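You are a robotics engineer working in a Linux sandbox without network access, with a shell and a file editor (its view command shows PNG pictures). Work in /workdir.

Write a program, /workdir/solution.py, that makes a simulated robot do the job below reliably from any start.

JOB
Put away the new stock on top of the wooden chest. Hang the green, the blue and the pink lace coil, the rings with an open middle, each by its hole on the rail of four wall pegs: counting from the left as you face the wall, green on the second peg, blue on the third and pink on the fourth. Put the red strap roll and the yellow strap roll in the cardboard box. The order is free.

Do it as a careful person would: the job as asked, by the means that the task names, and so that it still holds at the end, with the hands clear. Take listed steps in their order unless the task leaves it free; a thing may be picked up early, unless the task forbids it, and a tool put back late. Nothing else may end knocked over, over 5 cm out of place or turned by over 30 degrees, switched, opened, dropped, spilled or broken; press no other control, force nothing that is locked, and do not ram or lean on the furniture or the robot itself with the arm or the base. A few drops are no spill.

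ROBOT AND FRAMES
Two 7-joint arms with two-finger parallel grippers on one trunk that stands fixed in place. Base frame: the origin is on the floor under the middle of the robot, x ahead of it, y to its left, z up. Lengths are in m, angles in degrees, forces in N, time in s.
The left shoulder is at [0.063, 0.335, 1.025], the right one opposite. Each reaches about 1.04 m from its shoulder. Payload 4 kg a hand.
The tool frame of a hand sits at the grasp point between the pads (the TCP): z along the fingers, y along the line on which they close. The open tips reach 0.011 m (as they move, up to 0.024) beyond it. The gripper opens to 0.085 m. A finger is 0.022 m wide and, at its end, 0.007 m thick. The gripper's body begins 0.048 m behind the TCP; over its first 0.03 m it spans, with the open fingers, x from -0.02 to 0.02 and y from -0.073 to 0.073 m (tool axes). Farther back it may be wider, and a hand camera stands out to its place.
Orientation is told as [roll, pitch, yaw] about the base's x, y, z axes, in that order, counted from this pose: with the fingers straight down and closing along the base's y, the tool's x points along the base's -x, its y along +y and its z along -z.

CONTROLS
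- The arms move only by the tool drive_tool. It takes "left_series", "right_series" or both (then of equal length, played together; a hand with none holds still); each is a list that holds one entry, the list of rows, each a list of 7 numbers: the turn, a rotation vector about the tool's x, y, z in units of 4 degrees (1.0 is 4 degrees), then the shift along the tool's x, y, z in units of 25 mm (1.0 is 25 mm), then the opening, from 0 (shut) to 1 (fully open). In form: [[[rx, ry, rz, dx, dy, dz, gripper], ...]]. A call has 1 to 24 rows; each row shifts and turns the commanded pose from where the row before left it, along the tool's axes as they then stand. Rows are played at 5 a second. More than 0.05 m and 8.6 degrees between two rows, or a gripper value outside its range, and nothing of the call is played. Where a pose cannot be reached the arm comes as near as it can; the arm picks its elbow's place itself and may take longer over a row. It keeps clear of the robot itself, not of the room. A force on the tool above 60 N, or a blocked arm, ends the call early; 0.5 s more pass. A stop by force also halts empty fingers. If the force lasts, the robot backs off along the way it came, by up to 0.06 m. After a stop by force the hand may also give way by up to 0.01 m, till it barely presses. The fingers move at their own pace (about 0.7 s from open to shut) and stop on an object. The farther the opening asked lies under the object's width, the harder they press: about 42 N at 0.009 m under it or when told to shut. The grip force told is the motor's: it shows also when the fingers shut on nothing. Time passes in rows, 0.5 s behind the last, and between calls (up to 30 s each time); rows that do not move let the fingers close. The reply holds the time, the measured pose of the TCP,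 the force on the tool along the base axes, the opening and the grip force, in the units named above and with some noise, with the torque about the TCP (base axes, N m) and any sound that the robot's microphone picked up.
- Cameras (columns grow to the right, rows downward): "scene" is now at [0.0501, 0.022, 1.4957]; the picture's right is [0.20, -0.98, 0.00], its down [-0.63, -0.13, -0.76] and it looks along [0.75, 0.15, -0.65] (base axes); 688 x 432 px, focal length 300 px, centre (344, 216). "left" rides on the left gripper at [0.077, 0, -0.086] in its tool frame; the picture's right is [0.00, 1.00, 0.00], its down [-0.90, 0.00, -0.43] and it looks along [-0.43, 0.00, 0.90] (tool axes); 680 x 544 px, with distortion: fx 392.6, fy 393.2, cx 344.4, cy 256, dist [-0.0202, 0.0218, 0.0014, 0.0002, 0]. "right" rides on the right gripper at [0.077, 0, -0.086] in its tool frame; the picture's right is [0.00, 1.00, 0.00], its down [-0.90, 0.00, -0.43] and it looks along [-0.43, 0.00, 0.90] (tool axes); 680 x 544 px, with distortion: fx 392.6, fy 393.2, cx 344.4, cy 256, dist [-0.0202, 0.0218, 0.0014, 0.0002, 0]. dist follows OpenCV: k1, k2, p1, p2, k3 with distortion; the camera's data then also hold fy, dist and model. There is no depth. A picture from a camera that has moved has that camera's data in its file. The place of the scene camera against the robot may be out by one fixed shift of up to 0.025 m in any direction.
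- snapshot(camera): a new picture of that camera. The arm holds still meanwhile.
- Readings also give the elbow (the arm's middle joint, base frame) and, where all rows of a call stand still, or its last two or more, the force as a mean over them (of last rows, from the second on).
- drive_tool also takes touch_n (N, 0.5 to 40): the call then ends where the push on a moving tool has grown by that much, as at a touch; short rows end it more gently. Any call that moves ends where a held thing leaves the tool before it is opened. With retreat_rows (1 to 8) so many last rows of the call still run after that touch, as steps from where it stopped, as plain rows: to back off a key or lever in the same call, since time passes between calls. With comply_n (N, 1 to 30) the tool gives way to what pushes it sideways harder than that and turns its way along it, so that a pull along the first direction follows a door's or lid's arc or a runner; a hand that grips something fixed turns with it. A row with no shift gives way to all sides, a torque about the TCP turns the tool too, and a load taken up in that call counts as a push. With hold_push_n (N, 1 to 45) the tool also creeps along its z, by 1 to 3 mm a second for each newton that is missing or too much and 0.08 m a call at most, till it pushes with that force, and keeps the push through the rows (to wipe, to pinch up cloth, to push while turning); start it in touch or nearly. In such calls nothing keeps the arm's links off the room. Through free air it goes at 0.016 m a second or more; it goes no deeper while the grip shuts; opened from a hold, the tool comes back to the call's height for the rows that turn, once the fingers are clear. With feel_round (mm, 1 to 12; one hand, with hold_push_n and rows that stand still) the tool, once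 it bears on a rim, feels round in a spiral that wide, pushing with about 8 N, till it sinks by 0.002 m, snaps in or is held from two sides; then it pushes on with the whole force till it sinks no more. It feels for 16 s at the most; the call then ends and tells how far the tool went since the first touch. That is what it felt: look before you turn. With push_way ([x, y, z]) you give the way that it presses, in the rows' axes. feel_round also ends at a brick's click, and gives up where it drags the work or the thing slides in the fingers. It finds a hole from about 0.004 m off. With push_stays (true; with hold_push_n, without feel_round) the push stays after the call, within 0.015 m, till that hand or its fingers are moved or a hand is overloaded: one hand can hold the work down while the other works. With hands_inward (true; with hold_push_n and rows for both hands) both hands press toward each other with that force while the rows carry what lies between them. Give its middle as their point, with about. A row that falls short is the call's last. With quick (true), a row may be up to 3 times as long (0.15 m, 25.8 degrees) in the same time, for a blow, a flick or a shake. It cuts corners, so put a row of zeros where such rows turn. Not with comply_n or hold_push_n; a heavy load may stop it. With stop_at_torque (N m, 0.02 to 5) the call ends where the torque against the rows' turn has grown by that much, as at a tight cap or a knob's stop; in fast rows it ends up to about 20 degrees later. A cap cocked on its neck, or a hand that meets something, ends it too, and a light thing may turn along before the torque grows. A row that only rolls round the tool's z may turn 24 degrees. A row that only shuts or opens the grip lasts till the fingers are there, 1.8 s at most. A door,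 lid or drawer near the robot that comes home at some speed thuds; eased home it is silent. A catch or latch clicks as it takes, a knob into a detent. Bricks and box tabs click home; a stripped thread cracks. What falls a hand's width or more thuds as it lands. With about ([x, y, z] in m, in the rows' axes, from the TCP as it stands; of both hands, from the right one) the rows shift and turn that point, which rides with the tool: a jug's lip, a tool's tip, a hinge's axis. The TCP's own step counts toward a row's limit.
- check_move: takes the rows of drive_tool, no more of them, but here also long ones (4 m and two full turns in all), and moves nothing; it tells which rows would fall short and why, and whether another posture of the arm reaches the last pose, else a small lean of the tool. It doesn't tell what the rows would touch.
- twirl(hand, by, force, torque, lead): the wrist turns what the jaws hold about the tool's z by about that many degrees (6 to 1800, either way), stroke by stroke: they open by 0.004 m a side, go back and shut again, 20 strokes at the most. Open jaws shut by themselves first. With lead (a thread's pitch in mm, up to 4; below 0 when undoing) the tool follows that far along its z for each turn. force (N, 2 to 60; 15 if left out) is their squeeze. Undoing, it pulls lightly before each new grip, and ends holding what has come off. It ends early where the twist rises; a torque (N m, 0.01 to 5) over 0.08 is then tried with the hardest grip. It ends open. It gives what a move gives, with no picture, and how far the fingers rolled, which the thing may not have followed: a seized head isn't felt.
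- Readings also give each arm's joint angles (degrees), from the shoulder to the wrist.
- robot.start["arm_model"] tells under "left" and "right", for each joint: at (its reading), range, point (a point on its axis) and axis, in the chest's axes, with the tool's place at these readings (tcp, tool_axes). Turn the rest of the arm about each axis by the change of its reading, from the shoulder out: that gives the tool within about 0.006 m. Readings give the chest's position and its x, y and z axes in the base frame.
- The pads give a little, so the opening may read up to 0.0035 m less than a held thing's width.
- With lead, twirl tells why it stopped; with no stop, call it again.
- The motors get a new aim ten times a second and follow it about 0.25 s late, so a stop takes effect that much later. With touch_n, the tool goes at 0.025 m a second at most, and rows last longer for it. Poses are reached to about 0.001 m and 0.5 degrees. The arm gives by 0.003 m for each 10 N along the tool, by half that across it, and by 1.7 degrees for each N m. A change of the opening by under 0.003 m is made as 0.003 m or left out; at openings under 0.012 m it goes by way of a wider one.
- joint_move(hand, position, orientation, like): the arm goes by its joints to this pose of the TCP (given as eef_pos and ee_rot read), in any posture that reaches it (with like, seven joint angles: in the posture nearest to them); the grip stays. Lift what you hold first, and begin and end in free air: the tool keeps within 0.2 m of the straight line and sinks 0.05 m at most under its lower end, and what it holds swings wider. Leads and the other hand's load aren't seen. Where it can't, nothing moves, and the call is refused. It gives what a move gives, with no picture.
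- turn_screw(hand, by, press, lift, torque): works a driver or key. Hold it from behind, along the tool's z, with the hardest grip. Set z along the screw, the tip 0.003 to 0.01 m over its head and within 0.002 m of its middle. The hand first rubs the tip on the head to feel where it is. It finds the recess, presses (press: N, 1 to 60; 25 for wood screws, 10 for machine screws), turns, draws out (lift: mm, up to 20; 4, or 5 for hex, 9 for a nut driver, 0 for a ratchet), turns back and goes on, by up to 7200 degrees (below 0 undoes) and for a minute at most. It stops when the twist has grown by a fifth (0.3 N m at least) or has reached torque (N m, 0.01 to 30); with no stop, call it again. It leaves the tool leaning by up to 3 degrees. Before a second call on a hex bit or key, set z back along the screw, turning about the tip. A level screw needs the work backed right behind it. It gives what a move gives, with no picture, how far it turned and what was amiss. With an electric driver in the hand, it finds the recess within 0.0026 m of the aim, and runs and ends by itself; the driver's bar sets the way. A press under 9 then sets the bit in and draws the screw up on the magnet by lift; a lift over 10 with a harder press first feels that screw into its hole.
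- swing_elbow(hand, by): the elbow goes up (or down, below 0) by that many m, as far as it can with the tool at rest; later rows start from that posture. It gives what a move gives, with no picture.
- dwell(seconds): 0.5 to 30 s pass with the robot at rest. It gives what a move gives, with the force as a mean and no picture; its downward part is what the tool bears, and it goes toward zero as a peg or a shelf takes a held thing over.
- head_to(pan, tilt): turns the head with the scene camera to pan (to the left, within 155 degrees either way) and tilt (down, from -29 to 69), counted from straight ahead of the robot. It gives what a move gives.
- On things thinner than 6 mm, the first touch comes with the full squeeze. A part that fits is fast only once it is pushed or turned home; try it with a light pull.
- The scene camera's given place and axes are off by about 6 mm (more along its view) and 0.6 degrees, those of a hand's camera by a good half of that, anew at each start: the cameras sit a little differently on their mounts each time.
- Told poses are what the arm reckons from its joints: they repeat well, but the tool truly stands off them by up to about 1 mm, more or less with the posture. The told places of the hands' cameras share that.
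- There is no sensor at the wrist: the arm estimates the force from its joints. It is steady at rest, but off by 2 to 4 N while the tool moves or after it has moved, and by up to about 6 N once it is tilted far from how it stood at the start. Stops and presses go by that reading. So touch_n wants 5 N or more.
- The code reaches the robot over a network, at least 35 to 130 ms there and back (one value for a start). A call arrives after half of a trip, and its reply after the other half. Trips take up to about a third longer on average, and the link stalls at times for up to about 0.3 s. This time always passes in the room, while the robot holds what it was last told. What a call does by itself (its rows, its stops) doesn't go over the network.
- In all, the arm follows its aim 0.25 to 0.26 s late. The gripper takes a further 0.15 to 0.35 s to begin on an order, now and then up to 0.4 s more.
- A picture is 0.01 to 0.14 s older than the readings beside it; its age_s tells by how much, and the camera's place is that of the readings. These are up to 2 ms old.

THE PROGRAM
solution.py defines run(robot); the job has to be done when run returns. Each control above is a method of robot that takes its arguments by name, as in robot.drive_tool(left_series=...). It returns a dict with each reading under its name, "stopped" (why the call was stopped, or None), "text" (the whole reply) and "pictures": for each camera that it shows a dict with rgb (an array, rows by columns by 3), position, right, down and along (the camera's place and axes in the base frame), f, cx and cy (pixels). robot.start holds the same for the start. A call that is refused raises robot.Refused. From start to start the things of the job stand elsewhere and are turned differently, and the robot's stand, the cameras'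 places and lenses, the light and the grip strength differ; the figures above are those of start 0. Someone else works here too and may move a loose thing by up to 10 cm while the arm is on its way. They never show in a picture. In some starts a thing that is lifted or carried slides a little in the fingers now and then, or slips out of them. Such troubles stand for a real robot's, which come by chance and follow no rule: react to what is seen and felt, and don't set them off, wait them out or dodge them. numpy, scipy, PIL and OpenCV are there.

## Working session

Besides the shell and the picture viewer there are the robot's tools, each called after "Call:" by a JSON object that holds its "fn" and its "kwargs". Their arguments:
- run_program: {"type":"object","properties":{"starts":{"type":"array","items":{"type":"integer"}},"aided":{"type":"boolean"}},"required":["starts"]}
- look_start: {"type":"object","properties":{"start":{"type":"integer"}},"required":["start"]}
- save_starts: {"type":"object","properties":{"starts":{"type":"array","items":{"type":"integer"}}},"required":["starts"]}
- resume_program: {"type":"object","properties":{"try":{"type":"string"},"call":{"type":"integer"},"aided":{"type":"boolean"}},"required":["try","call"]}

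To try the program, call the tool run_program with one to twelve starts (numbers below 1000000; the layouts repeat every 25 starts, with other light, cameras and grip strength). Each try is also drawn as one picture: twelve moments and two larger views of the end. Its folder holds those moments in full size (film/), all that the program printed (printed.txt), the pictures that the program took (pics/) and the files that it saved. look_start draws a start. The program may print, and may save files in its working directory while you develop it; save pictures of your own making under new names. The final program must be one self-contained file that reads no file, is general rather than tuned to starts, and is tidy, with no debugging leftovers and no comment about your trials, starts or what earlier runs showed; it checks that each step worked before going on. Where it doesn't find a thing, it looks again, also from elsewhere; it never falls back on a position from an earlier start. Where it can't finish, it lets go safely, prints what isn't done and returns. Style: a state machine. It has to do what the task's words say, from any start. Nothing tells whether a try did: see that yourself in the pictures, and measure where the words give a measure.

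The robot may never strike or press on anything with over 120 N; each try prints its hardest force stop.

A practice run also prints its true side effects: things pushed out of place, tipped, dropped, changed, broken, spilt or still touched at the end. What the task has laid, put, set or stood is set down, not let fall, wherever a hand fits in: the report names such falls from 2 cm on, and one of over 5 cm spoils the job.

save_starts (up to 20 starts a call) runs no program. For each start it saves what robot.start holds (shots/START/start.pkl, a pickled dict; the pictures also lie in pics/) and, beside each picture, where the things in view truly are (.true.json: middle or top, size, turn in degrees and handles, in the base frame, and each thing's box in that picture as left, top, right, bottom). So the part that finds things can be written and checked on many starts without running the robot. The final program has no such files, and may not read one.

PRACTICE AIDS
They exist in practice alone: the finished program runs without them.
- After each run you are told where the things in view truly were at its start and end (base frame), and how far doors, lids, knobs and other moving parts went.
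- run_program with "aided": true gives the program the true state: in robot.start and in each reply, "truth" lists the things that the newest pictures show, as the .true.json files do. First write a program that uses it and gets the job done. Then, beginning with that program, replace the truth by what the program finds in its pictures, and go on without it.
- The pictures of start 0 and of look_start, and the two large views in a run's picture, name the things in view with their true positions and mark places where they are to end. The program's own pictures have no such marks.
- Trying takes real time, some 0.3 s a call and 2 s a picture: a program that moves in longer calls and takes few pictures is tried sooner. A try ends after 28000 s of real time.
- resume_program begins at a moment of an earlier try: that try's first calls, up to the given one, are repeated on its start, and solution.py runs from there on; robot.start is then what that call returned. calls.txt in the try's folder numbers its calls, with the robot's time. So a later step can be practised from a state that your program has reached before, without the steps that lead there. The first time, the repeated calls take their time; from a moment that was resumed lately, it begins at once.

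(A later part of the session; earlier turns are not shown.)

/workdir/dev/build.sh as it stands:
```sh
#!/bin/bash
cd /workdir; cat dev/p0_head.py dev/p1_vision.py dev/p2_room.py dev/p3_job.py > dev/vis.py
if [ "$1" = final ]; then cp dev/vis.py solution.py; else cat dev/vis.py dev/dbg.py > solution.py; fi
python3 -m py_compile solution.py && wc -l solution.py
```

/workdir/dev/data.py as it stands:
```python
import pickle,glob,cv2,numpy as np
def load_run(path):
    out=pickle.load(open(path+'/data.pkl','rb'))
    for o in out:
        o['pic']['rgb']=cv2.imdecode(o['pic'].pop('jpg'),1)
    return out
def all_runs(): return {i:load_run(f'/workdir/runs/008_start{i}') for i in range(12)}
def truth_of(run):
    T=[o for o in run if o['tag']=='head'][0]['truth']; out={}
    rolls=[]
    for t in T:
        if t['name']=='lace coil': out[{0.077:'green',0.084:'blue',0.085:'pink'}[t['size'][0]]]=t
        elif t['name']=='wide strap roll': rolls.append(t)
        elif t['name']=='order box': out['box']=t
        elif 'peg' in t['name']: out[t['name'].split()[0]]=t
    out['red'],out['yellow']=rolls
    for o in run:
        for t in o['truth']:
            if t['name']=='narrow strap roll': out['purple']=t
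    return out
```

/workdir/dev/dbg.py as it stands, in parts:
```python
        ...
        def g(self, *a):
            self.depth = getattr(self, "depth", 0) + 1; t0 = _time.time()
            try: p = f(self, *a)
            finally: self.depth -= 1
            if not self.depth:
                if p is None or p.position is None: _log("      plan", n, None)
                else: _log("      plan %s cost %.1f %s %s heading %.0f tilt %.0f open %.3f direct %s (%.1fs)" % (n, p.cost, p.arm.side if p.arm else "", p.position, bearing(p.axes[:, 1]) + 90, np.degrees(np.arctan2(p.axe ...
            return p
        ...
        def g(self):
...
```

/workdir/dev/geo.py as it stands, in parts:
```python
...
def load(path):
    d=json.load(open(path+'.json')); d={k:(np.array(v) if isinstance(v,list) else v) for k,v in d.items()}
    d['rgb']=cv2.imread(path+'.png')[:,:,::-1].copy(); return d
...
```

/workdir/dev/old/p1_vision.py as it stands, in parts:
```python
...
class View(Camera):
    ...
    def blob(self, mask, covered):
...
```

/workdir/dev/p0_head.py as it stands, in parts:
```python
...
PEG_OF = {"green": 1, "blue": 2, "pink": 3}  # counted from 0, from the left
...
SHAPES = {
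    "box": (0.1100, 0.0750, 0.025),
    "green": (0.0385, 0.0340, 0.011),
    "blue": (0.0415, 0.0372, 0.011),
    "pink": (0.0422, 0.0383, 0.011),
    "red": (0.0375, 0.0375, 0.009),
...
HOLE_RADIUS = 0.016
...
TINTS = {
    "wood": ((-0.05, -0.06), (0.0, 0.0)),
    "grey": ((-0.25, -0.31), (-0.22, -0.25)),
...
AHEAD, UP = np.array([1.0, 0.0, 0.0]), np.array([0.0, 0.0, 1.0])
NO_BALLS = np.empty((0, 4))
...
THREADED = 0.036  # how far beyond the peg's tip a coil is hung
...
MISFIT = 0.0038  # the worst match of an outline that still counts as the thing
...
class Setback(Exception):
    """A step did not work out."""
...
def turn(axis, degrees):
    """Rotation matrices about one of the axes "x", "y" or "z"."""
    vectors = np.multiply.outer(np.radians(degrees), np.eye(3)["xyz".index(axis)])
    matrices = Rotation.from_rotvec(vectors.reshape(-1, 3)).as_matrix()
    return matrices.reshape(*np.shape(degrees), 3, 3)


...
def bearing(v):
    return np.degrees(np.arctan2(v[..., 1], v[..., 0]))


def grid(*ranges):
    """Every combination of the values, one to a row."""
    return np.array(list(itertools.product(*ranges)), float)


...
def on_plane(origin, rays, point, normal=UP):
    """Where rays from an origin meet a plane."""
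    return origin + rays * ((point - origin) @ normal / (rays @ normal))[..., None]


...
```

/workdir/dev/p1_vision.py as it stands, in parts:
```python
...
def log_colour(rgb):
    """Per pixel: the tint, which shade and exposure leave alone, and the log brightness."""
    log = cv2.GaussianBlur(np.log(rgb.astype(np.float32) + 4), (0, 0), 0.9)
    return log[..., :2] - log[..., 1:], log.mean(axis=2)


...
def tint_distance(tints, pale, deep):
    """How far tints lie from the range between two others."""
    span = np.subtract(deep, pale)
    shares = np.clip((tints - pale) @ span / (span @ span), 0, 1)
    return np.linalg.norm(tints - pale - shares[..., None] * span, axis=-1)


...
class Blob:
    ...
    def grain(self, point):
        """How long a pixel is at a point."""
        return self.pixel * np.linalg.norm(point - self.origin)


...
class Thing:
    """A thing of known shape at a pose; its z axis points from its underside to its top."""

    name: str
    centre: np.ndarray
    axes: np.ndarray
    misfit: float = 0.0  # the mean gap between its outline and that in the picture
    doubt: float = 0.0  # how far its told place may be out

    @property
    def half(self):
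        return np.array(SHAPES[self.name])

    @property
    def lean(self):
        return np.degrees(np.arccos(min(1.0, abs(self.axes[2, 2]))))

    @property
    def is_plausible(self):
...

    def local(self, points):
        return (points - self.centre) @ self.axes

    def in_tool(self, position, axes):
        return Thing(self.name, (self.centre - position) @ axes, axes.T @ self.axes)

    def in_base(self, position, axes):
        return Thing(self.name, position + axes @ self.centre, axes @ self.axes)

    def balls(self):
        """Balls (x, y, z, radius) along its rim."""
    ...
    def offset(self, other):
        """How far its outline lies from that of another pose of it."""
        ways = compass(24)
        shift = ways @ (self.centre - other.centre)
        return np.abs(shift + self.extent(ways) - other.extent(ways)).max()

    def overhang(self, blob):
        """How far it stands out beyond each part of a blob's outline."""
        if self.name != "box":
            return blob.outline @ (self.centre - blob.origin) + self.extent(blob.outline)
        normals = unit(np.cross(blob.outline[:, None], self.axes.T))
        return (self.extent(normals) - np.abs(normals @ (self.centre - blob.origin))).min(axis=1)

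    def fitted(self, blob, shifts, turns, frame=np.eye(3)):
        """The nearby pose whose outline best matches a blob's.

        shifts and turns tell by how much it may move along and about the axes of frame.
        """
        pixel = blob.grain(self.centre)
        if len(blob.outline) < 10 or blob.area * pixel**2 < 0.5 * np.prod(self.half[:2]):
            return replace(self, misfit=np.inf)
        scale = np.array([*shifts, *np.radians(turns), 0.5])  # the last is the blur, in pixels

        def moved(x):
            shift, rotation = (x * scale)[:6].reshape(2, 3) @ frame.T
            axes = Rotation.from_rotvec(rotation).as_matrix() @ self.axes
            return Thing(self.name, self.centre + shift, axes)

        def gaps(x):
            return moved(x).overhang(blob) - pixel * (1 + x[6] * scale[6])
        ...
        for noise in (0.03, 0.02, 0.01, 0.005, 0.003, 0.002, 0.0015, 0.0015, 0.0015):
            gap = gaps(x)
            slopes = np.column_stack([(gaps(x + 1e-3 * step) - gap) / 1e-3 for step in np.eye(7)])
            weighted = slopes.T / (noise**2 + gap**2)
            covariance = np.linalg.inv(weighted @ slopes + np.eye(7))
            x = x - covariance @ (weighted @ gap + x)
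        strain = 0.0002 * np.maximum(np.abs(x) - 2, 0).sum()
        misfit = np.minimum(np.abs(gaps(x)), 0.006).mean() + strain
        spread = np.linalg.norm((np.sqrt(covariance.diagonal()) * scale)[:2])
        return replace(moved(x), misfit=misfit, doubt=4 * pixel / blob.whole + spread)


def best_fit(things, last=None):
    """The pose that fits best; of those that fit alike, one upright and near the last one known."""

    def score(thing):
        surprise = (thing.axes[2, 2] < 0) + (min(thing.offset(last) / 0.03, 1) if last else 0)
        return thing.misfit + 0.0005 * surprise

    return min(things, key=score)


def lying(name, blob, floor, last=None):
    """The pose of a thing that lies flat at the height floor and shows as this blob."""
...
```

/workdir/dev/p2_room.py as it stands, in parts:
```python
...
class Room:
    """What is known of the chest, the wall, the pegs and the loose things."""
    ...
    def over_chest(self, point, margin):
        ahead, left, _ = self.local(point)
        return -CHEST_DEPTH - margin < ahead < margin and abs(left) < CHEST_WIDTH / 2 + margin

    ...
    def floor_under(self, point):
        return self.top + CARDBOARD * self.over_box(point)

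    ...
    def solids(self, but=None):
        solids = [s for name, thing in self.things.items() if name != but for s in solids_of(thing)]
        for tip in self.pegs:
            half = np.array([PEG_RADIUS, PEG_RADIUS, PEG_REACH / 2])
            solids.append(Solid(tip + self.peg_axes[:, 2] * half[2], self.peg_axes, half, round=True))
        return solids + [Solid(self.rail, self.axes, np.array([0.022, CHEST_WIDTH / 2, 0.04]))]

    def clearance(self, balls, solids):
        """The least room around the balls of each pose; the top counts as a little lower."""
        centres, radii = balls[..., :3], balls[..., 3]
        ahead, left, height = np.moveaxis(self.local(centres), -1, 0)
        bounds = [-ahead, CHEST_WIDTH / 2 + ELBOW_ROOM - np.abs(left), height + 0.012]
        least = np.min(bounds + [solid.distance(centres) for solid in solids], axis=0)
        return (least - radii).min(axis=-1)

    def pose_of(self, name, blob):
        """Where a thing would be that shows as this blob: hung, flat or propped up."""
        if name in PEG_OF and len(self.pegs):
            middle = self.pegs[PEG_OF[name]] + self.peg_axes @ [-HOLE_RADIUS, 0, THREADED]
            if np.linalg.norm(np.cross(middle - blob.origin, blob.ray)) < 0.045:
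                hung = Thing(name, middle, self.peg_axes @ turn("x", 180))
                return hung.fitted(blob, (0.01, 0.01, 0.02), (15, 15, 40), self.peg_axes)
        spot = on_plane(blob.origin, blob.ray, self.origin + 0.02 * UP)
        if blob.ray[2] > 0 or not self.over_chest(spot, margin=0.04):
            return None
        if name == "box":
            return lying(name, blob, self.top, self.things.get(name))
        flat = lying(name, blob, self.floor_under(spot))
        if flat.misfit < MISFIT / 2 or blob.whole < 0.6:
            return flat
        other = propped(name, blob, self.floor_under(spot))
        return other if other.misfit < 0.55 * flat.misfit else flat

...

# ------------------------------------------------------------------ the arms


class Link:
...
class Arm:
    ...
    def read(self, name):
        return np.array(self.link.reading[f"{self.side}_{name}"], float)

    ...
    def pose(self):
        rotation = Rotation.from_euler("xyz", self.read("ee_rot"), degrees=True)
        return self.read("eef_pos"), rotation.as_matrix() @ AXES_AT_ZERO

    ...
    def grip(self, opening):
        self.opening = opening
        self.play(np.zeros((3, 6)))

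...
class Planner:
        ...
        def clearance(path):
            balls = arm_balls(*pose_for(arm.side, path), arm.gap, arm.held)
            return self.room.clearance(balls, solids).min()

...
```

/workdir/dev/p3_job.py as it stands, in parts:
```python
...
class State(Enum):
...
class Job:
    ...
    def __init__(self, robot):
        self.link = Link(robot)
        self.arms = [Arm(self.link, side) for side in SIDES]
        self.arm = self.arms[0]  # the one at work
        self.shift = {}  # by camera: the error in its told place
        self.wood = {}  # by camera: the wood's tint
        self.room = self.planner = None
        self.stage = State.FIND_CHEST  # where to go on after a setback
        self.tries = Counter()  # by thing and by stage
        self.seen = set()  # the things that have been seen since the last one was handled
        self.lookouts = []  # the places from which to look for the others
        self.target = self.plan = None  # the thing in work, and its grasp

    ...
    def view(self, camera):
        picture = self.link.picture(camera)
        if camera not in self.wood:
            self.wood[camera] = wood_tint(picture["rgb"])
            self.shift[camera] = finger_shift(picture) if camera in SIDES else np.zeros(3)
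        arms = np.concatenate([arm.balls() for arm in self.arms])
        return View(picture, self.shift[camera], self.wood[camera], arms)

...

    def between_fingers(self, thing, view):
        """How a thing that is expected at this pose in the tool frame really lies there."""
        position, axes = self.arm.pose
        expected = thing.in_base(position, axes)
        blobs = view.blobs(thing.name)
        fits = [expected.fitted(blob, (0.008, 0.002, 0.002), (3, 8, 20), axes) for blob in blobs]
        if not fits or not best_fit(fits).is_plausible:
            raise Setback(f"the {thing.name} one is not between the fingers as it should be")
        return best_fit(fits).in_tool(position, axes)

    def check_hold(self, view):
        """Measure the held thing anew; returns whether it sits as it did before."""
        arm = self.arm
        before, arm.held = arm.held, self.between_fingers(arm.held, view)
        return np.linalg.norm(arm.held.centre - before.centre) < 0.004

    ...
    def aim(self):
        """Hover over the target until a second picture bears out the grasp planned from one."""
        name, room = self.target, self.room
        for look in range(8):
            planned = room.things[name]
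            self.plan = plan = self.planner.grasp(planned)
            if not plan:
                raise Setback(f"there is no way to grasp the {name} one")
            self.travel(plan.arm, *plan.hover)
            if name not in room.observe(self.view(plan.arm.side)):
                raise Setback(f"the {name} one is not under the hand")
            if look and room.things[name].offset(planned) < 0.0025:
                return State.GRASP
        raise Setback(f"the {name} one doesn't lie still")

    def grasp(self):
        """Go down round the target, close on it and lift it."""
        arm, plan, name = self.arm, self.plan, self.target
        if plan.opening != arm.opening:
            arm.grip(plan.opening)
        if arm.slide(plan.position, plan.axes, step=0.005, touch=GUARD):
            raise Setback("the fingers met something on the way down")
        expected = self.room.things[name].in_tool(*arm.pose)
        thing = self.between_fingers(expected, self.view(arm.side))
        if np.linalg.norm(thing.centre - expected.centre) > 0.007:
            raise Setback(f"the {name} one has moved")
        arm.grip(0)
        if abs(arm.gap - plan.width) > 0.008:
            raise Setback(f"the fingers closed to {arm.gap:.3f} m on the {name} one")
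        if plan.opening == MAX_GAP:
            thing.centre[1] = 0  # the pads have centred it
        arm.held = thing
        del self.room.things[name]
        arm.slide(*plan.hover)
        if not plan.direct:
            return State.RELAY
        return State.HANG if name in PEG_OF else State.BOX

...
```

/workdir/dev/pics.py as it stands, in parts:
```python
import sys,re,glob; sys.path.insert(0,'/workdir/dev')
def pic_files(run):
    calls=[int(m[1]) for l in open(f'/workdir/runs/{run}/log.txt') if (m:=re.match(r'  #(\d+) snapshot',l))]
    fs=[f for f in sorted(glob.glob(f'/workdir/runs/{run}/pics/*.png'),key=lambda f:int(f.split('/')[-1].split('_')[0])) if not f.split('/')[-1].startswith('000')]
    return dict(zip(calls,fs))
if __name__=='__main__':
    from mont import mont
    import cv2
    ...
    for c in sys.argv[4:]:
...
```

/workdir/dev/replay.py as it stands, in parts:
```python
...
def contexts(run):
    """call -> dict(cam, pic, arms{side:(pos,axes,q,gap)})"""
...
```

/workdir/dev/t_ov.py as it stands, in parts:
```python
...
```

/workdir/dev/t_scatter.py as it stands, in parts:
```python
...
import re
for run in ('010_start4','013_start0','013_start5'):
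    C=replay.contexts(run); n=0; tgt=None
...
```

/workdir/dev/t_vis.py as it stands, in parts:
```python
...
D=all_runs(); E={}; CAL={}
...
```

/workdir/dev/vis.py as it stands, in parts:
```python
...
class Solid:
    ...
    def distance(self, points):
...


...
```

```bash
cd /workdir/dev && python3 - <<'EOF'
def sub(f,a,b,cnt=1):
    s=open(f).read(); assert s.count(a)>=1,(f,a); open(f,'w').write(s.replace(a,b,cnt))
def cut(f,a,b,new):
    s=open(f).read(); i=s.index(a); j=s.index(b,i) if b else len(s); open(f,'w').write(s[:i]+new+s[j:])
f='p1_vision.py'
cut(f,'''    @property
    def is_plausible''','    def local(self','')
sub(f,'''        """The nearby pose whose outline best matches a blob's.

        shifts and turns''','''        """The nearby pose whose outline best matches a blob's, or None if none does.

        shifts and turns''')
sub(f,'''            return replace(self, misfit=np.inf)
''','''            return None
''')
sub(f,'''        spread = np.linalg.norm((np.sqrt(covariance.diagonal()) * scale)[:2])
''','''        if misfit > (0.0006 + pixel if self.name == "box" else MISFIT):
            return None
        spread = np.linalg.norm((np.sqrt(covariance.diagonal()) * scale)[:2])
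''')
cut(f,'def best_fit(',None,'''def lying(name, blob, floor, last):
    """Poses in which a thing that lies flat at the height floor would show as this blob."""
    length, width, height = SHAPES[name]
    centre = on_plane(blob.origin, blob.ray, UP * (floor + height))
    yaws = [0] if length == width else range(0, 180, 45)
    flips = [0, 180] if name in PEG_OF else [0]
    guesses = [Thing(name, centre, turn("z", y) @ turn("x", flip)) for y, flip in grid(yaws, flips)]
    guesses += [last] if last and name == "box" else []
    return [pose for g in guesses if (pose := g.fitted(blob, (0.05, 0.05, 0.001), (0, 0, 40)))]


def propped(name, blob, floor, last):
    """Likewise for a thing that leans on something, lies on something or stands on edge."""
    centre = on_plane(blob.origin, blob.ray, UP * (floor + 0.03))
    poses = [(0, 0), (0, 180), *grid((0, 90, 180, 270), (35, 145)), *grid(range(0, 360, 60), [90])]
    guesses = [Thing(name, centre, turn("z", way) @ turn("y", lean)) for way, lean in poses]
    guesses += [last] if last else []
    return [pose for g in guesses if (pose := g.fitted(blob, (0.05, 0.05, 0.01), (30, 30, 40)))]
''')
f='p2_room.py'
cut(f,'    def pose_of(','''

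# ------------------------------------------------------------------ the arms''','''    def is_flat(self, thing):
        return thing.centre[2] < self.floor_under(thing.centre) + thing.half[2] + 0.005

    def oddness(self, thing):
        """A pose's misfit, and more if it is new, upside down, in something else or in the air."""
        last = self.things.get(thing.name)
        surprise = (min(thing.offset(last) / 0.03, 1) if last else 0) + (thing.axes[2, 2] < 0)
        room = self.clearance(thing.balls(), self.solids(but=thing.name))
        unsound = -room if self.is_flat(thing) or thing.lean > 75 else abs(room)
        return thing.misfit + 0.0005 * surprise + 0.15 * np.clip(unsound - 0.004, 0, 0.015)

    def pose_of(self, name, blob):
        """Where a thing would be that shows as this blob: hung, flat or propped up."""
        if name in PEG_OF and len(self.pegs):
            middle = self.pegs[PEG_OF[name]] + self.peg_axes @ [-HOLE_RADIUS, 0, THREADED]
            if np.linalg.norm(np.cross(middle - blob.origin, blob.ray)) < 0.045:
                hung = Thing(name, middle, self.peg_axes @ turn("x", 180))
                return hung.fitted(blob, (0.01, 0.01, 0.02), (15, 15, 40), self.peg_axes)
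        spot = on_plane(blob.origin, blob.ray, self.origin + 0.02 * UP)
        if blob.ray[2] > 0 or not self.over_chest(spot, margin=0.04):
            return None
        floor = self.top if name == "box" else self.floor_under(spot)
        guess = name, blob, floor, self.things.get(name)
        poses = [(self.oddness(pose), pose) for pose in lying(*guess)]
        leeway = 0.0007 + 0.4 * blob.grain(spot)
        if name != "box" and blob.whole > 0.5 and all(odd > leeway for odd, _ in poses):
            poses += [(self.oddness(pose) + leeway, pose) for pose in propped(*guess)]
        return min(poses, key=lambda pair: pair[0])[1] if poses else None

    def observe(self, view, but=None):
        """Bring the things' poses up to date from a view; returns the names of those it shows."""
        seen = set()
        for name in (name for name in SHAPES if name != but):
            box, old = self.things.get("box"), self.things.get(name)
            blobs = view.blobs(name, box.balls() if box else NO_BALLS)
            poses = [pose for b in blobs if b.whole > 0.3 and (pose := self.pose_of(name, b))]
            if poses:
                seen.add(name)
                new = min(poses, key=lambda pose: pose.misfit * pose.doubt)
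                if not old or new.doubt < 1.5 * old.doubt or new.offset(old) > 1.5 * new.doubt:
                    self.things[name] = new
        return seen
''')
f='p3_job.py'
cut(f,'    def between_fingers(','    def check_hold(','''    def between_fingers(self, thing, view, shifts, turns, frame):
        """How a thing that is expected at about this pose really lies, in the tool frame."""
        blobs = view.blobs(thing.name)
        poses = [pose for blob in blobs if (pose := thing.fitted(blob, shifts, turns, frame))]
        if not poses:
            raise Setback(f"the {thing.name} one is not between the fingers as it should be")
        return min(poses, key=lambda pose: pose.misfit).in_tool(*self.arm.pose)

''')
sub(f,'''        arm = self.arm
        before, arm.held = arm.held, self.between_fingers(arm.held, view)
''','''        arm, before = self.arm, self.arm.held
        play = (0.008, 0.002, 0.002), (3, 8, 20), arm.pose[1]
        arm.held = self.between_fingers(before.in_base(*arm.pose), view, *play)
''')
sub(f,'''        expected = self.room.things[name].in_tool(*arm.pose)
        thing = self.between_fingers(expected, self.view(arm.side))
        if np.linalg.norm(thing.centre - expected.centre) > 0.007:
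''','''        expected = self.room.things[name]
        sway = 0 if self.room.is_flat(expected) else 8
        play = (0.008, 0.008, 0.002), (sway, sway, 20), np.eye(3)
        thing = self.between_fingers(expected, self.view(arm.side), *play)
        if np.linalg.norm(thing.in_base(*arm.pose).centre - expected.centre) > 0.007:
''')
sub(f,'''            if not plan:
                raise Setback(f"there is no way to grasp the {name} one")
''','''            if not plan:
                print(f"No way to grasp the {name} one as it seems to lie")
                planned.doubt = np.inf
                self.seen.discard(name)
                return State.CHOOSE
''')
sub(f,'''        arm = self.arm
        if arm.held:
            arm.grip(0)
''','''        arm = self.arm
        if self.room and self.target in self.room.things:
            self.room.things[self.target].doubt = np.inf
        if arm.held:
            arm.grip(0)
''')
EOF
cd /workdir && dev/build.sh && cat > dev/t_obs.py <<'EOF'
# replay Room.observe over a run's snapshots and compare with the logged truth
from replay import *; from vis import *; import time
np.set_printoptions(precision=3,suppress=True,linewidth=200)
run=sys.argv[1]; a,b=(int(x) for x in sys.argv[2:4]); only=sys.argv[4:]
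C=contexts(run); jobs=sorted(glob.glob(f'/workdir/runs/{run}/job_*.pkl')); j=pickle.load(open([x for x in jobs if int(x[-7:-4])<=a][-1],'rb'))
room=Room(j['rail'],j['origin'][2]); room.axes=j['axes']; room.pegs=j['pegs']; room.things={k:Thing(**v) for k,v in j['things'].items()}
n=0; tgt=None; held={}; TR={}
for l in open(f'/workdir/runs/{run}/log.txt'):
    m=re.match(r'  #(\d+)',l)
    if m: n=int(m[1])
    if l.startswith('=='): st,tgt=l.split()[1:3]
    if m: held[n]=(st,tgt)
    m=re.match(r' +seen (\w+) .*true (\[.*?\]) yaw (\d+) tilt (\w+)',l)
    if m: TR[n,m[1]]=m.groups()[1:]
for n,c in C.items():
    if not a<=n<=b: continue
    st,tgt=held[n]
    if st=='GRASP': room.things.pop(tgt,None); continue
    if st=='HANG': continue
    before=dict(room.things); t0=time.time(); v=view(c); seen=room.observe(v,but=tgt if st in('BOX','RELAY') else None)
    print('#%d %s %s %s %.1fs'%(n,c['cam'],st,tgt,time.time()-t0))
    for k in SHAPES:
        if k in seen and (not only or k in only):
            t=room.things[k]
            if before.get(k) is not t: print('    %s %s yaw %.0f lean %.0f mf %.1f dbt %.1f'%(k,t.centre,bearing(t.axes[:,0])%180,t.lean,t.misfit*1e3,t.doubt*1e3),TR.get((n,k),''))
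EOF
cd dev; python3 t_obs.py 013_start0 28 130
```

```text
1548 solution.py
#28 scene SURVEY None 1.1s
#30 left AIM red 0.6s
    red [0.902 0.025 0.869] yaw 0 lean 0 mf 0.3 dbt 2.5 ('[0.902, 0.023, 0.869]', '165', '0')
    yellow [ 0.925 -0.104  0.868] yaw 0 lean 0 mf 0.5 dbt 3.2 ('[0.924, -0.106, 0.869]', '122', '0')
#32 left AIM red 0.6s
    red [0.902 0.025 0.869] yaw 180 lean 0 mf 0.3 dbt 2.5 ('[0.902, 0.023, 0.869]', '165', '0')
    yellow [ 0.925 -0.104  0.868] yaw 0 lean 0 mf 0.6 dbt 3.2 ('[0.924, -0.106, 0.869]', '122', '0')
#39 left BOX red 0.7s
#45 scene SURVEY red 1.1s
    red [0.771 0.212 0.872] yaw 180 lean 0 mf 1.2 dbt 17.2 ('[0.765, 0.211, 0.873]', '114', '0')
#47 right AIM yellow 0.6s
    yellow [ 0.924 -0.106  0.869] yaw 180 lean 0 mf 0.4 dbt 2.5 ('[0.924, -0.106, 0.869]', '122', '0')
#51 scene SURVEY yellow 1.2s
    red [0.772 0.212 0.872] yaw 180 lean 0 mf 0.9 dbt 17.6 ('[0.765, 0.211, 0.873]', '114', '0')
#53 right AIM yellow 0.6s
    yellow [ 0.923 -0.106  0.869] yaw 180 lean 0 mf 0.3 dbt 2.5 ('[0.924, -0.106, 0.869]', '122', '0')
#55 right AIM yellow 0.6s
    yellow [ 0.924 -0.106  0.869] yaw 180 lean 0 mf 0.4 dbt 2.5 ('[0.924, -0.106, 0.869]', '122', '0')
#61 right RELAY yellow 0.6s
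#67 scene SURVEY yellow 1.1s
    red [0.771 0.212 0.872] yaw 0 lean 0 mf 0.8 dbt 19.0 ('[0.765, 0.211, 0.873]', '114', '0')
    yellow [ 0.808 -0.034  0.869] yaw 180 lean 0 mf 1.0 dbt 14.2 ('[0.803, -0.037, 0.869]', '128', '0')
#69 left AIM yellow 0.7s
    yellow [ 0.803 -0.035  0.868] yaw 0 lean 0 mf 0.5 dbt 2.5 ('[0.803, -0.037, 0.869]', '128', '0')
#71 left AIM yellow 0.6s
    yellow [ 0.803 -0.035  0.868] yaw 0 lean 0 mf 0.4 dbt 2.5 ('[0.803, -0.037, 0.869]', '128', '0')
#77 left BOX yellow 0.8s
    box [0.773 0.264 0.885] yaw 64 lean 0 mf 0.1 dbt 4.4 ('[0.773, 0.263, 0.885]', '64', '0')
#79 left BOX yellow 0.8s
    box [0.773 0.264 0.885] yaw 64 lean 0 mf 0.1 dbt 4.7 ('[0.773, 0.263, 0.885]', '64', '0')
#85 scene SURVEY yellow 1.1s
    red [0.774 0.214 0.872] yaw 0 lean 0 mf 0.7 dbt 19.0 ('[0.765, 0.211, 0.873]', '114', '0')
    yellow [0.818 0.305 0.872] yaw 0 lean 0 mf 1.2 dbt 15.1 ('[0.807, 0.301, 0.873]', '8', '0')
#87 left AIM green 0.8s
    green [0.581 0.13  0.87 ] yaw 101 lean 0 mf 0.5 dbt 2.4 ('[0.582, 0.129, 0.871]', '93', '0')
    red [0.766 0.211 0.872] yaw 0 lean 0 mf 3.2 dbt 11.5 ('[0.765, 0.211, 0.873]', '114', '0')
#89 left AIM green 0.8s
    green [0.581 0.129 0.87 ] yaw 88 lean 0 mf 0.7 dbt 2.5 ('[0.582, 0.129, 0.871]', '93', '0')
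#99 scene SURVEY green 1.4s
    green [0.86  0.154 0.871] yaw 49 lean 0 mf 2.6 dbt 18.5 ('[0.825, 0.142, 0.896]', '125', '53')
    red [0.772 0.213 0.872] yaw 180 lean 0 mf 1.7 dbt 15.1 ('[0.765, 0.211, 0.873]', '114', '0')
    yellow [0.818 0.305 0.872] yaw 0 lean 0 mf 1.2 dbt 15.0 ('[0.807, 0.301, 0.873]', '8', '0')
#101 left AIM green 1.0s
    green [0.824 0.145 0.896] yaw 130 lean 50 mf 0.4 dbt 5.1 ('[0.825, 0.142, 0.896]', '125', '53')
#105 scene SURVEY green 1.4s
    red [0.773 0.214 0.872] yaw 180 lean 0 mf 1.3 dbt 19.0 ('[0.765, 0.211, 0.873]', '114', '0')
    yellow [0.817 0.306 0.872] yaw 0 lean 0 mf 1.3 dbt 15.0 ('[0.807, 0.301, 0.873]', '8', '0')
#108 scene SURVEY green 1.4s
    red [0.773 0.214 0.872] yaw 0 lean 0 mf 1.1 dbt 19.0 ('[0.765, 0.211, 0.873]', '114', '0')
    yellow [0.817 0.305 0.872] yaw 180 lean 0 mf 1.6 dbt 15.1 ('[0.807, 0.301, 0.873]', '8', '0')
#110 right AIM blue 0.9s
    blue [ 0.658 -0.05   0.871] yaw 78 lean 0 mf 0.3 dbt 2.5 ('[0.66, -0.05, 0.871]', '81', '0')
#112 right AIM blue 0.9s
    blue [ 0.657 -0.05   0.871] yaw 78 lean 0 mf 0.3 dbt 2.4 ('[0.66, -0.05, 0.871]', '81', '0')
#127 scene SURVEY blue 1.2s
    green [0.86  0.154 0.871] yaw 49 lean 0 mf 2.6 dbt 18.5 ('[0.825, 0.142, 0.896]', '125', '53')
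    blue [ 0.938 -0.119  1.144] yaw 85 lean 88 mf 0.7 dbt 16.9 ('[0.933, -0.12, 1.145]', '159', '95')
    red [0.773 0.215 0.872] yaw 180 lean 0 mf 1.3 dbt 19.1 ('[0.765, 0.211, 0.873]', '114', '0')
    yellow [0.817 0.305 0.872] yaw 180 lean 0 mf 1.2 dbt 15.0 ('[0.807, 0.301, 0.873]', '8', '0')
#129 right AIM pink 0.7s
    pink [ 0.591 -0.233  0.871] yaw 5 lean 0 mf 0.5 dbt 2.5 ('[0.591, -0.234, 0.871]', '8', '0')
```

```bash
cd /workdir/dev && cat > /tmp/d1.py <<'EOF'
import sys; sys.path.insert(0,'/workdir/dev')
from replay import *; from vis import *
np.set_printoptions(precision=3,suppress=True,linewidth=200)
run='013_start0'; C=contexts(run); j=pickle.load(open(f'/workdir/runs/{run}/job_085.pkl','rb'))
room=Room(j['rail'],j['origin'][2]); room.axes=j['axes']; room.pegs=j['pegs']; room.things={k:Thing(**v) for k,v in j['things'].items()}
del room.things['green']
v=view(C[99]); own=room.pose_of('box',v.blobs('box')[0]); print(own.centre,room.things['box'].centre)
for box in (room.things['box'],own):
    b=v.blobs('green',box.balls())[0]; print('whole',b.whole,b.grain(own.centre))
    for kind in (lying,propped):
        P=sorted(kind('green',b,room.top,None),key=room.oddness)
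        for t in P[:4]: print(kind.__name__,t.centre,'lean %.0f mf %.1f odd %.1f dbt %.0f'%(t.lean,t.misfit*1e3,room.oddness(t)*1e3,t.doubt*1e3))
EOF
python3 /tmp/d1.py
```

```text
Traceback (most recent call last):
  File "/tmp/d1.py", line 7, in <module>
    v=view(C[99]); own=room.pose_of('box',v.blobs('box')[0]); print(own.centre,room.things['box'].centre)
                                                                    ^^^^^^^^^^
AttributeError: 'NoneType' object has no attribute 'centre'
```

```bash
cd /workdir/dev && python3 t_ov.py 013_start0 box:85 box:99 green:99 && python3 - <<'EOF'
import cv2
im=cv2.imread('/tmp/m.png'); w=im.shape[1]//3
cv2.imwrite('/tmp/m.png',cv2.resize(cv2.hconcat([im[130:260,k*w+150:k*w+310] for k in range(3)]),None,fx=4,fy=4,interpolation=cv2.INTER_CUBIC))
EOF
sed -i 's/own=room.pose_of(.*/pass/; s/for box in (room.things\[.box.\],own)/for box in (room.things["box"],)/; s/own.centre/box.centre/' /tmp/d1.py; python3 /tmp/d1.py
```

```text
whole 0.8125 0.003208029977504013
lying [0.86  0.154 0.871] lean 0 mf 2.6 odd 2.6 dbt 18
lying [0.86  0.154 0.871] lean 0 mf 2.6 odd 2.6 dbt 18
lying [0.86  0.154 0.871] lean 0 mf 2.6 odd 2.6 dbt 18
lying [0.86  0.154 0.871] lean 0 mf 2.7 odd 2.7 dbt 18
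propped [0.84  0.144 0.89 ] lean 44 mf 0.6 odd 1.0 dbt 29
propped [0.84  0.145 0.89 ] lean 41 mf 0.6 odd 1.0 dbt 29
propped [0.841 0.145 0.889] lean 40 mf 0.6 odd 1.2 dbt 29
propped [0.841 0.145 0.889] lean 53 mf 0.6 odd 1.2 dbt 29
```

View /tmp/m.png

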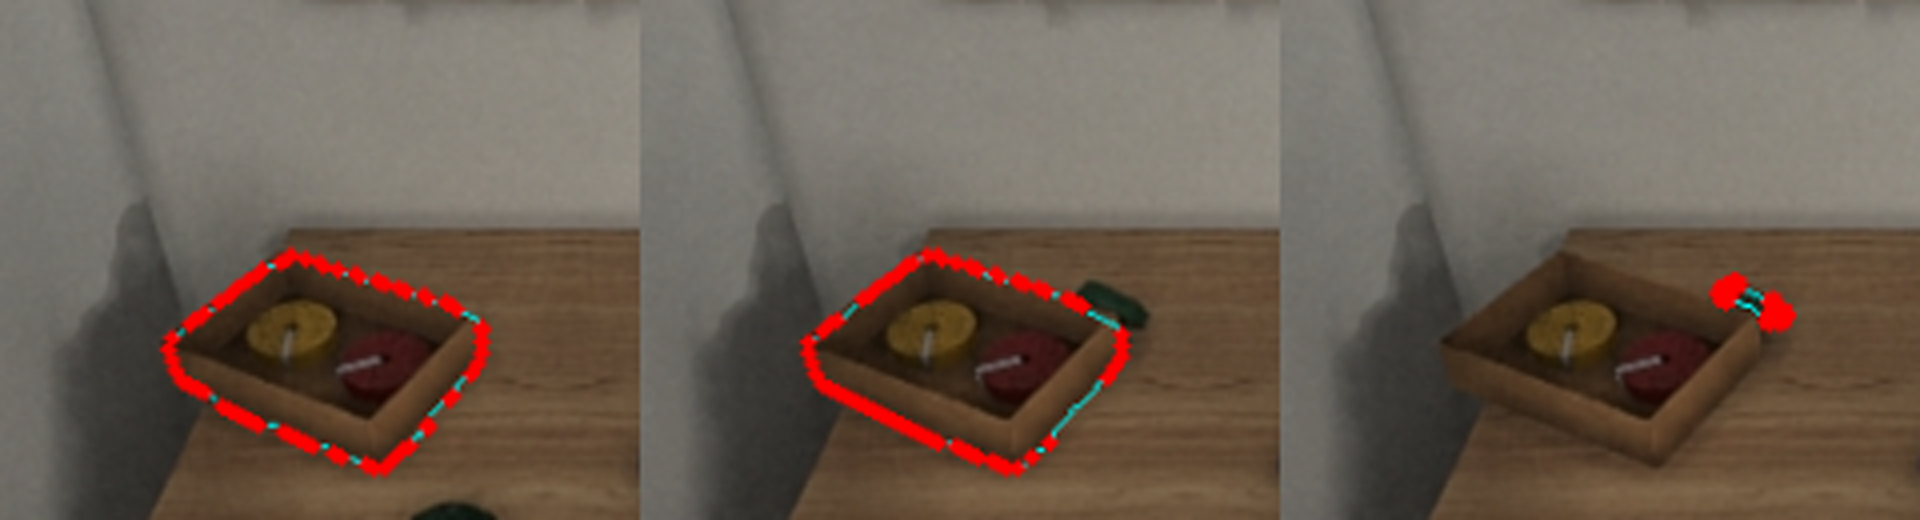

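```bash
cd /workdir/dev && cat > t_boxthr.py <<'EOF'
from t_vis import *; import replay, vis
CAL=pickle.load(open('cal.pkl','rb'))
V=[]
for i,run in D.items():
    T=truth_of(run)
    for o in run:
        if o['tag']!='peg': V.append((o['tag'].split()[0],log_colour(o['pic']['rgb'])[0]-CAL[i][0][o['cam']],view(o,CAL[i]),np.array(T['box']['centre']),T['box']['yaw']))
for run,c,yaw in (('010_start4',[0.733,0.269,0.885],178),('013_start0',[0.773,0.263,0.885],64),('013_start5',[0.773,0.282,0.885],141)):
    for n,x in replay.contexts(run).items():
        if n>27: v=replay.view(x); V.append(('job'+x['cam'][0].replace('r','l'),log_colour(v.rgb)[0]-x['job']['wood'][x['cam']],v,np.array(c),yaw))
for deep in (0,0.02,0.04,0.06):
    E={}
    for tag,t,v,c,yaw in V:
        v.distance['wood']=tint_distance(t,(-0.05,-0.06),(deep,deep)); v.nearest=np.min(list(v.distance.values()),axis=0)
        last=Thing('box',c+[0.007,0.007,0],turn('z',yaw+2))
        P=[p for b in v.blobs('box') if b.whole>0.3 and b.ray[2]<0 and abs(on_plane(b.origin,b.ray,UP*.88)[1]-0.1)<0.45 for p in lying('box',b,0.86,last)]
        if P:
            p=min(P,key=lambda p:p.misfit+0.0005*min(p.offset(last)/0.03,1)); E.setdefault(tag,[]).append([np.linalg.norm(p.centre-c)*1e3,p.misfit*1e3])
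    print('deep',deep)
    for k,e in sorted(E.items()): e=np.array(e); print('  ',k,len(e),'of',sum(x[0]==k for x in V),'err med %.1f p90 %.1f max'%(np.median(e[:,0]),np.percentile(e[:,0],90)),np.sort(e[:,0])[-3:],'mf med %.1f max %.1f'%(np.median(e[:,1]),e[:,1].max()))
EOF
time python3 t_boxthr.py
```

```text
bash:  3295 Killed                     python3 t_boxthr.py

real	0m59.113s
user	0m39.561s
sys	0m11.572s
```

```bash
cd /workdir/dev && free -m | head -2; cat > t_boxthr.py <<'EOF'
from t_vis import *; import replay, vis
CAL=pickle.load(open('cal.pkl','rb'))
def views():
  for i,run in D.items():
    T=truth_of(run)
    for o in run:
        if o['tag']!='peg': yield (o['tag'].split()[0],log_colour(o['pic']['rgb'])[0]-CAL[i][0][o['cam']],view(o,CAL[i]),np.array(T['box']['centre']),T['box']['yaw'])
  for run,c,yaw in (('010_start4',[0.733,0.269,0.885],178),('013_start0',[0.773,0.263,0.885],64),('013_start5',[0.773,0.282,0.885],141)):
    for n,x in replay.contexts(run).items():
        if n>27: v=replay.view(x); yield ('job'+x['cam'][0].replace('r','l'),log_colour(v.rgb)[0]-x['job']['wood'][x['cam']],v,np.array(c),yaw)
E={}; N={}
for tag,t,v,c,yaw in views():
    N[tag]=N.get(tag,0)+1
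    for deep in (0,0.02,0.04,0.06):
        v.distance['wood']=tint_distance(t,(-0.05,-0.06),(deep,deep)); v.nearest=np.min(list(v.distance.values()),axis=0)
        last=Thing('box',c+[0.007,0.007,0],turn('z',yaw+2))
        P=[p for b in v.blobs('box') if b.whole>0.3 and b.ray[2]<0 and abs(on_plane(b.origin,b.ray,UP*.88)[1]-0.1)<0.45 for p in lying('box',b,0.86,last)]
        if P:
            p=min(P,key=lambda p:p.misfit+0.0005*min(p.offset(last)/0.03,1)); E.setdefault((tag,deep),[]).append([np.linalg.norm(p.centre-c)*1e3,p.misfit*1e3])
for k,e in sorted(E.items()): e=np.array(e); print('  ',k,len(e),'of',N[k[0]],'err med %.1f p90 %.1f max'%(np.median(e[:,0]),np.percentile(e[:,0],90)),np.sort(e[:,0])[-3:],'mf med %.1f max %.1f'%(np.median(e[:,1]),e[:,1].max()))
EOF
time python3 t_boxthr.py
```

```text
               total        used        free      shared  buff/cache   available
Mem:            3984         232        3856          13          39        3751
   ('head', 0) 12 of 12 err med 6.8 p90 11.1 max [10.3 11.2 15.7] mf med 1.7 max 3.6
   ('head', 0.02) 12 of 12 err med 6.2 p90 12.7 max [10.1 12.9 14.6] mf med 1.7 max 2.2
   ('head', 0.04) 12 of 12 err med 5.8 p90 9.8 max [ 9.2  9.9 14.4] mf med 1.6 max 2.1
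   ('head', 0.06) 12 of 12 err med 4.3 p90 13.5 max [   8.9   14.  1091.8] mf med 1.6 max 2.7
   ('jobl', 0) 16 of 97 err med 1.4 p90 414.4 max [  2.3 826.5 954.2] mf med 0.2 max 3.2
   ('jobl', 0.02) 20 of 97 err med 1.3 p90 84.4 max [  2.4 822.5 951.3] mf med 0.2 max 3.6
   ('jobl', 0.04) 19 of 97 err med 1.3 p90 2.3 max [  2.2   2.4 951.4] mf med 0.2 max 2.5
   ('jobl', 0.06) 20 of 97 err med 1.9 p90 81.0 max [  3.3 780.5 946.3] mf med 0.2 max 2.9
   ('jobs', 0) 40 of 40 err med 4.4 p90 12.6 max [ 12.9  44.9 792. ] mf med 1.8 max 5.0
   ('jobs', 0.02) 40 of 40 err med 3.3 p90 11.6 max [ 12.3  44.1 796.8] mf med 1.7 max 5.1
   ('jobs', 0.04) 40 of 40 err med 3.2 p90 11.1 max [ 11.2  12.  803.2] mf med 1.6 max 5.1
   ('jobs', 0.06) 40 of 40 err med 2.7 p90 12.0 max [ 12.3  13.5 790. ] mf med 1.7 max 5.0
   ('look', 0) 24 of 72 err med 2.0 p90 3.2 max [3.3 3.5 4.1] mf med 0.4 max 0.6
   ('look', 0.02) 26 of 72 err med 1.8 p90 2.9 max [3.1 3.2 5.5] mf med 0.4 max 0.7
   ('look', 0.04) 29 of 72 err med 2.1 p90 3.0 max [3.1 3.3 5.3] mf med 0.3 max 0.7
   ('look', 0.06) 29 of 72 err med 2.2 p90 3.9 max [4.9 5.5 5.9] mf med 0.3 max 1.0
   ('over', 0) 24 of 24 err med 3.8 p90 9.8 max [11.  15.8 46.1] mf med 1.1 max 2.3
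   ('over', 0.02) 24 of 24 err med 3.6 p90 6.5 max [ 6.5  6.7 14.9] mf med 0.7 max 1.3
   ('over', 0.04) 24 of 24 err med 3.4 p90 6.3 max [ 6.4  7.1 14.1] mf med 0.7 max 1.2
   ('over', 0.06) 24 of 24 err med 3.9 p90 5.7 max [ 5.9  7.3 13.6] mf med 0.7 max 1.2
real	4m45.817s
user	4m33.917s
sys	0m3.545s
```

```bash
cd /workdir/dev && python3 - <<'EOF'
def sub(f,a,b,cnt=1):
    s=open(f).read(); assert s.count(a)>=1,(f,a); open(f,'w').write(s.replace(a,b,cnt))
def cut(f,a,b,new):
    s=open(f).read(); i=s.index(a); j=s.index(b,i) if b else len(s); open(f,'w').write(s[:i]+new+s[j:])
sub('p0_head.py','"wood": ((-0.05, -0.06), (0.0, 0.0))','"wood": ((-0.05, -0.06), (0.035, 0.035))')
f='p1_vision.py'
sub(f,'(0.0006 + pixel if self.name','(0.0008 + pixel if self.name')
sub(f,'''    def fitted(self, blob''','''    def explains(self, blob):
        """Whether it would show as this blob, but for the errors of the cameras."""
        return np.abs(self.overhang(blob)).mean() < 0.003 + 1.5 * blob.grain(self.centre)

    def fitted(self, blob''')
f='p2_room.py'
sub(f,'leeway = 0.0007 + 0.4 * blob.grain(spot)','leeway = 0.0005 + 0.25 * blob.grain(spot)')
cut(f,'            poses = [pose for b in blobs if b.whole','        return seen','''            fits = [(pose, b) for b in blobs if b.whole > 0.3 and (pose := self.pose_of(name, b))]
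            if fits:
                seen.add(name)
                new, blob = min(fits, key=lambda fit: fit[0].misfit * fit[0].doubt)
                if not (old and old.doubt < 0.7 * new.doubt and old.explains(blob)):
                    self.things[name] = new
''')
EOF
cd /workdir && dev/build.sh && cd dev; python3 t_obs.py 013_start0 83 160 green box red; python3 t_obs.py 013_start5 28 140
```

```text
1552 solution.py
#85 scene SURVEY yellow 1.6s
#87 left AIM green 0.9s
    green [0.581 0.13  0.87 ] yaw 101 lean 0 mf 0.5 dbt 2.4 ('[0.582, 0.129, 0.871]', '93', '0')
    red [0.766 0.211 0.872] yaw 0 lean 0 mf 3.2 dbt 11.5 ('[0.765, 0.211, 0.873]', '114', '0')
#89 left AIM green 1.4s
    green [0.581 0.129 0.87 ] yaw 88 lean 0 mf 0.7 dbt 2.5 ('[0.582, 0.129, 0.871]', '93', '0')
#99 scene SURVEY green 2.1s
    green [0.84  0.144 0.89 ] yaw 174 lean 44 mf 0.6 dbt 28.6 ('[0.825, 0.142, 0.896]', '125', '53')
    red [0.772 0.213 0.872] yaw 180 lean 0 mf 1.7 dbt 15.1 ('[0.765, 0.211, 0.873]', '114', '0')
#101 left AIM green 1.0s
    green [0.824 0.145 0.896] yaw 130 lean 50 mf 0.4 dbt 5.1 ('[0.825, 0.142, 0.896]', '125', '53')
#105 scene SURVEY green 1.8s
    red [0.773 0.214 0.872] yaw 180 lean 0 mf 1.3 dbt 19.0 ('[0.765, 0.211, 0.873]', '114', '0')
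#108 scene SURVEY green 1.7s
    red [0.773 0.214 0.872] yaw 0 lean 0 mf 1.1 dbt 19.0 ('[0.765, 0.211, 0.873]', '114', '0')
#110 right AIM blue 1.0s
#112 right AIM blue 0.9s
#127 scene SURVEY blue 1.7s
    red [0.773 0.215 0.872] yaw 180 lean 0 mf 1.3 dbt 19.1 ('[0.765, 0.211, 0.873]', '114', '0')
#129 right AIM pink 0.7s
#131 right AIM pink 0.7s
#144 scene SURVEY pink 1.7s
    red [0.773 0.215 0.872] yaw 0 lean 0 mf 1.5 dbt 16.8 ('[0.765, 0.211, 0.873]', '114', '0')
#147 scene SURVEY green 1.8s
    red [0.774 0.215 0.872] yaw 180 lean 0 mf 1.4 dbt 17.6 ('[0.765, 0.211, 0.873]', '114', '0')
#150 scene SURVEY green 1.4s
    red [0.772 0.213 0.872] yaw 0 lean 0 mf 1.2 dbt 16.4 ('[0.765, 0.211, 0.873]', '114', '0')
#153 scene SURVEY green 1.5s
    red [0.772 0.213 0.872] yaw 0 lean 0 mf 1.3 dbt 18.6 ('[0.765, 0.211, 0.873]', '114', '0')
#156 scene SURVEY green 1.4s
    red [0.771 0.213 0.872] yaw 180 lean 0 mf 0.9 dbt 19.0 ('[0.765, 0.211, 0.873]', '114', '0')
#159 scene SURVEY green 1.9s
    red [0.774 0.215 0.872] yaw 180 lean 0 mf 1.6 dbt 16.8 ('[0.765, 0.211, 0.873]', '114', '0')
#28 scene SURVEY None 1.3s
#30 left AIM red 0.6s
    red [0.853 0.062 0.869] yaw 180 lean 0 mf 0.3 dbt 2.6 ('[0.851, 0.061, 0.869]', '159', '0')
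    yellow [ 0.891 -0.054  0.868] yaw 180 lean 0 mf 0.5 dbt 3.0 ('[0.89, -0.054, 0.869]', '43', '0')
#32 left AIM red 0.7s
    red [0.853 0.062 0.869] yaw 0 lean 0 mf 0.3 dbt 2.5 ('[0.851, 0.061, 0.869]', '159', '0')
    yellow [ 0.891 -0.054  0.868] yaw 0 lean 0 mf 0.5 dbt 3.0 ('[0.89, -0.054, 0.869]', '43', '0')
#38 left BOX red 0.6s
#44 scene SURVEY red 1.2s
    red [0.831 0.264 0.872] yaw 180 lean 0 mf 0.6 dbt 16.1 ('[0.823, 0.261, 0.873]', '1', '0')
#46 right AIM yellow 0.6s
    yellow [ 0.889 -0.053  0.868] yaw 180 lean 0 mf 0.3 dbt 2.4 ('[0.89, -0.054, 0.869]', '43', '0')
#48 right AIM yellow 0.7s
    yellow [ 0.889 -0.053  0.868] yaw 0 lean 0 mf 0.2 dbt 2.4 ('[0.89, -0.054, 0.869]', '43', '0')
#55 right RELAY yellow 0.8s
    box [0.774 0.281 0.884] yaw 141 lean 0 mf 0.2 dbt 7.8 
    red [0.825 0.271 0.871] yaw 180 lean 0 mf 1.0 dbt 11.4 ('[0.823, 0.261, 0.873]', '1', '0')
#61 scene SURVEY yellow 1.2s
    red [0.831 0.264 0.872] yaw 180 lean 0 mf 0.5 dbt 15.1 ('[0.823, 0.261, 0.873]', '1', '0')
    yellow [0.727 0.043 0.868] yaw 180 lean 0 mf 0.8 dbt 13.4 ('[0.723, 0.042, 0.869]', '58', '0')
#63 left AIM yellow 0.7s
    yellow [0.724 0.043 0.868] yaw 0 lean 0 mf 0.4 dbt 2.5 ('[0.723, 0.042, 0.869]', '58', '0')
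#65 left AIM yellow 0.7s
    box [0.774 0.283 0.885] yaw 142 lean 0 mf 0.2 dbt 9.2 ('[0.723, 0.042, 0.869]', '58', '0')
    yellow [0.724 0.043 0.868] yaw 180 lean 0 mf 0.5 dbt 2.6 ('[0.723, 0.042, 0.869]', '58', '0')
#71 left BOX yellow 1.0s
    green [0.569 0.108 0.871] yaw 156 lean 0 mf 0.5 dbt 3.8 ('[0.569, 0.11, 0.871]', '173', '0')
    blue [ 0.609 -0.063  0.871] yaw 19 lean 0 mf 0.3 dbt 4.5 ('[0.608, -0.063, 0.871]', '24', '0')
#72 scene BOX yellow 1.0s
#74 left BOX yellow 0.8s
    box [0.774 0.283 0.883] yaw 142 lean 0 mf 0.2 dbt 5.8 ('[0.773, 0.282, 0.885]', '141', '0')
    red [0.823 0.262 0.872] yaw 180 lean 0 mf 0.2 dbt 3.6 ('[0.823, 0.261, 0.873]', '1', '0')
#76 left BOX yellow 1.0s
    box [0.774 0.283 0.883] yaw 142 lean 0 mf 0.2 dbt 5.9 ('[0.773, 0.282, 0.885]', '141', '0')
    red [0.824 0.26  0.871] yaw 0 lean 0 mf 0.6 dbt 4.7 ('[0.823, 0.261, 0.873]', '1', '0')
#78 left BOX yellow 1.2s
    box [0.775 0.282 0.884] yaw 142 lean 0 mf 0.2 dbt 5.0 ('[0.773, 0.282, 0.885]', '141', '0')
    green [0.576 0.108 0.87 ] yaw 121 lean 0 mf 2.3 dbt 7.4 ('[0.569, 0.11, 0.871]', '173', '0')
    red [0.823 0.262 0.872] yaw 0 lean 0 mf 0.3 dbt 4.7 ('[0.823, 0.261, 0.873]', '1', '0')
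#84 scene SURVEY yellow 1.3s
    yellow [0.723 0.317 0.872] yaw 0 lean 0 mf 1.8 dbt 24.1 
#86 left AIM green 1.0s
    green [0.569 0.11  0.871] yaw 158 lean 0 mf 0.6 dbt 2.5 ('[0.569, 0.11, 0.871]', '173', '0')
#88 left AIM green 1.2s
    green [0.569 0.111 0.871] yaw 163 lean 0 mf 0.6 dbt 2.6 ('[0.569, 0.11, 0.871]', '173', '0')
    blue [ 0.608 -0.061  0.87 ] yaw 34 lean 0 mf 0.2 dbt 6.1 ('[0.608, -0.063, 0.871]', '24', '0')
#102 scene SURVEY green 1.0s
    green [0.88  0.09  1.149] yaw 48 lean 84 mf 0.6 dbt 16.7 ('[0.883, 0.089, 1.146]', '105', '94')
#104 right AIM blue 0.7s
    blue [ 0.607 -0.063  0.87 ] yaw 21 lean 0 mf 0.4 dbt 2.4 ('[0.608, -0.063, 0.871]', '24', '0')
#106 right AIM blue 0.8s
    blue [ 0.607 -0.063  0.87 ] yaw 18 lean 0 mf 0.4 dbt 2.4 ('[0.608, -0.063, 0.871]', '24', '0')
    pink [ 0.579 -0.209  0.87 ] yaw 153 lean 0 mf 0.5 dbt 10.0 ('[0.579, -0.212, 0.871]', '146', '0')
#120 scene SURVEY blue 0.8s
    green [0.882 0.09  1.149] yaw 74 lean 86 mf 0.4 dbt 16.6 ('[0.883, 0.089, 1.146]', '105', '94')
    blue [ 0.887 -0.069  1.145] yaw 49 lean 81 mf 0.4 dbt 16.6 ('[0.89, -0.07, 1.142]', '74', '89')
    pink [ 0.584 -0.212  0.871] yaw 153 lean 0 mf 0.6 dbt 13.8 ('[0.579, -0.212, 0.871]', '146', '0')
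    yellow [0.724 0.317 0.872] yaw 180 lean 0 mf 1.1 dbt 25.0 ('[0.719, 0.31, 0.873]', '45', '0')
#122 right AIM pink 0.7s
    pink [ 0.578 -0.212  0.87 ] yaw 155 lean 0 mf 0.4 dbt 2.9 ('[0.579, -0.212, 0.871]', '146', '0')
    purple [ 0.696 -0.211  0.865] yaw 0 lean 0 mf 2.7 dbt 4.9 ('[0.699, -0.21, 0.866]', '78', '0')
#124 right AIM pink 0.8s
    pink [ 0.578 -0.212  0.87 ] yaw 155 lean 0 mf 0.4 dbt 3.0 ('[0.579, -0.212, 0.871]', '146', '0')
    purple [ 0.694 -0.211  0.865] yaw 180 lean 0 mf 3.1 dbt 5.2 ('[0.699, -0.21, 0.866]', '78', '0')
#137 scene SURVEY pink 0.7s
    green [0.882 0.09  1.149] yaw 74 lean 87 mf 0.5 dbt 16.7 ('[0.883, 0.089, 1.146]', '105', '94')
    blue [ 0.886 -0.069  1.146] yaw 71 lean 86 mf 0.5 dbt 16.6 ('[0.89, -0.07, 1.142]', '74', '89')
    pink [ 0.885 -0.227  1.146] yaw 64 lean 89 mf 0.5 dbt 18.3 ('[0.888, -0.23, 1.143]', '11', '96')
```

```bash
cd /workdir/dev && python3 t_ov.py 013_start5 purple:122 green:78 yellow:67 yellow:74 box:74 green:88
```

```text
(no output)
```

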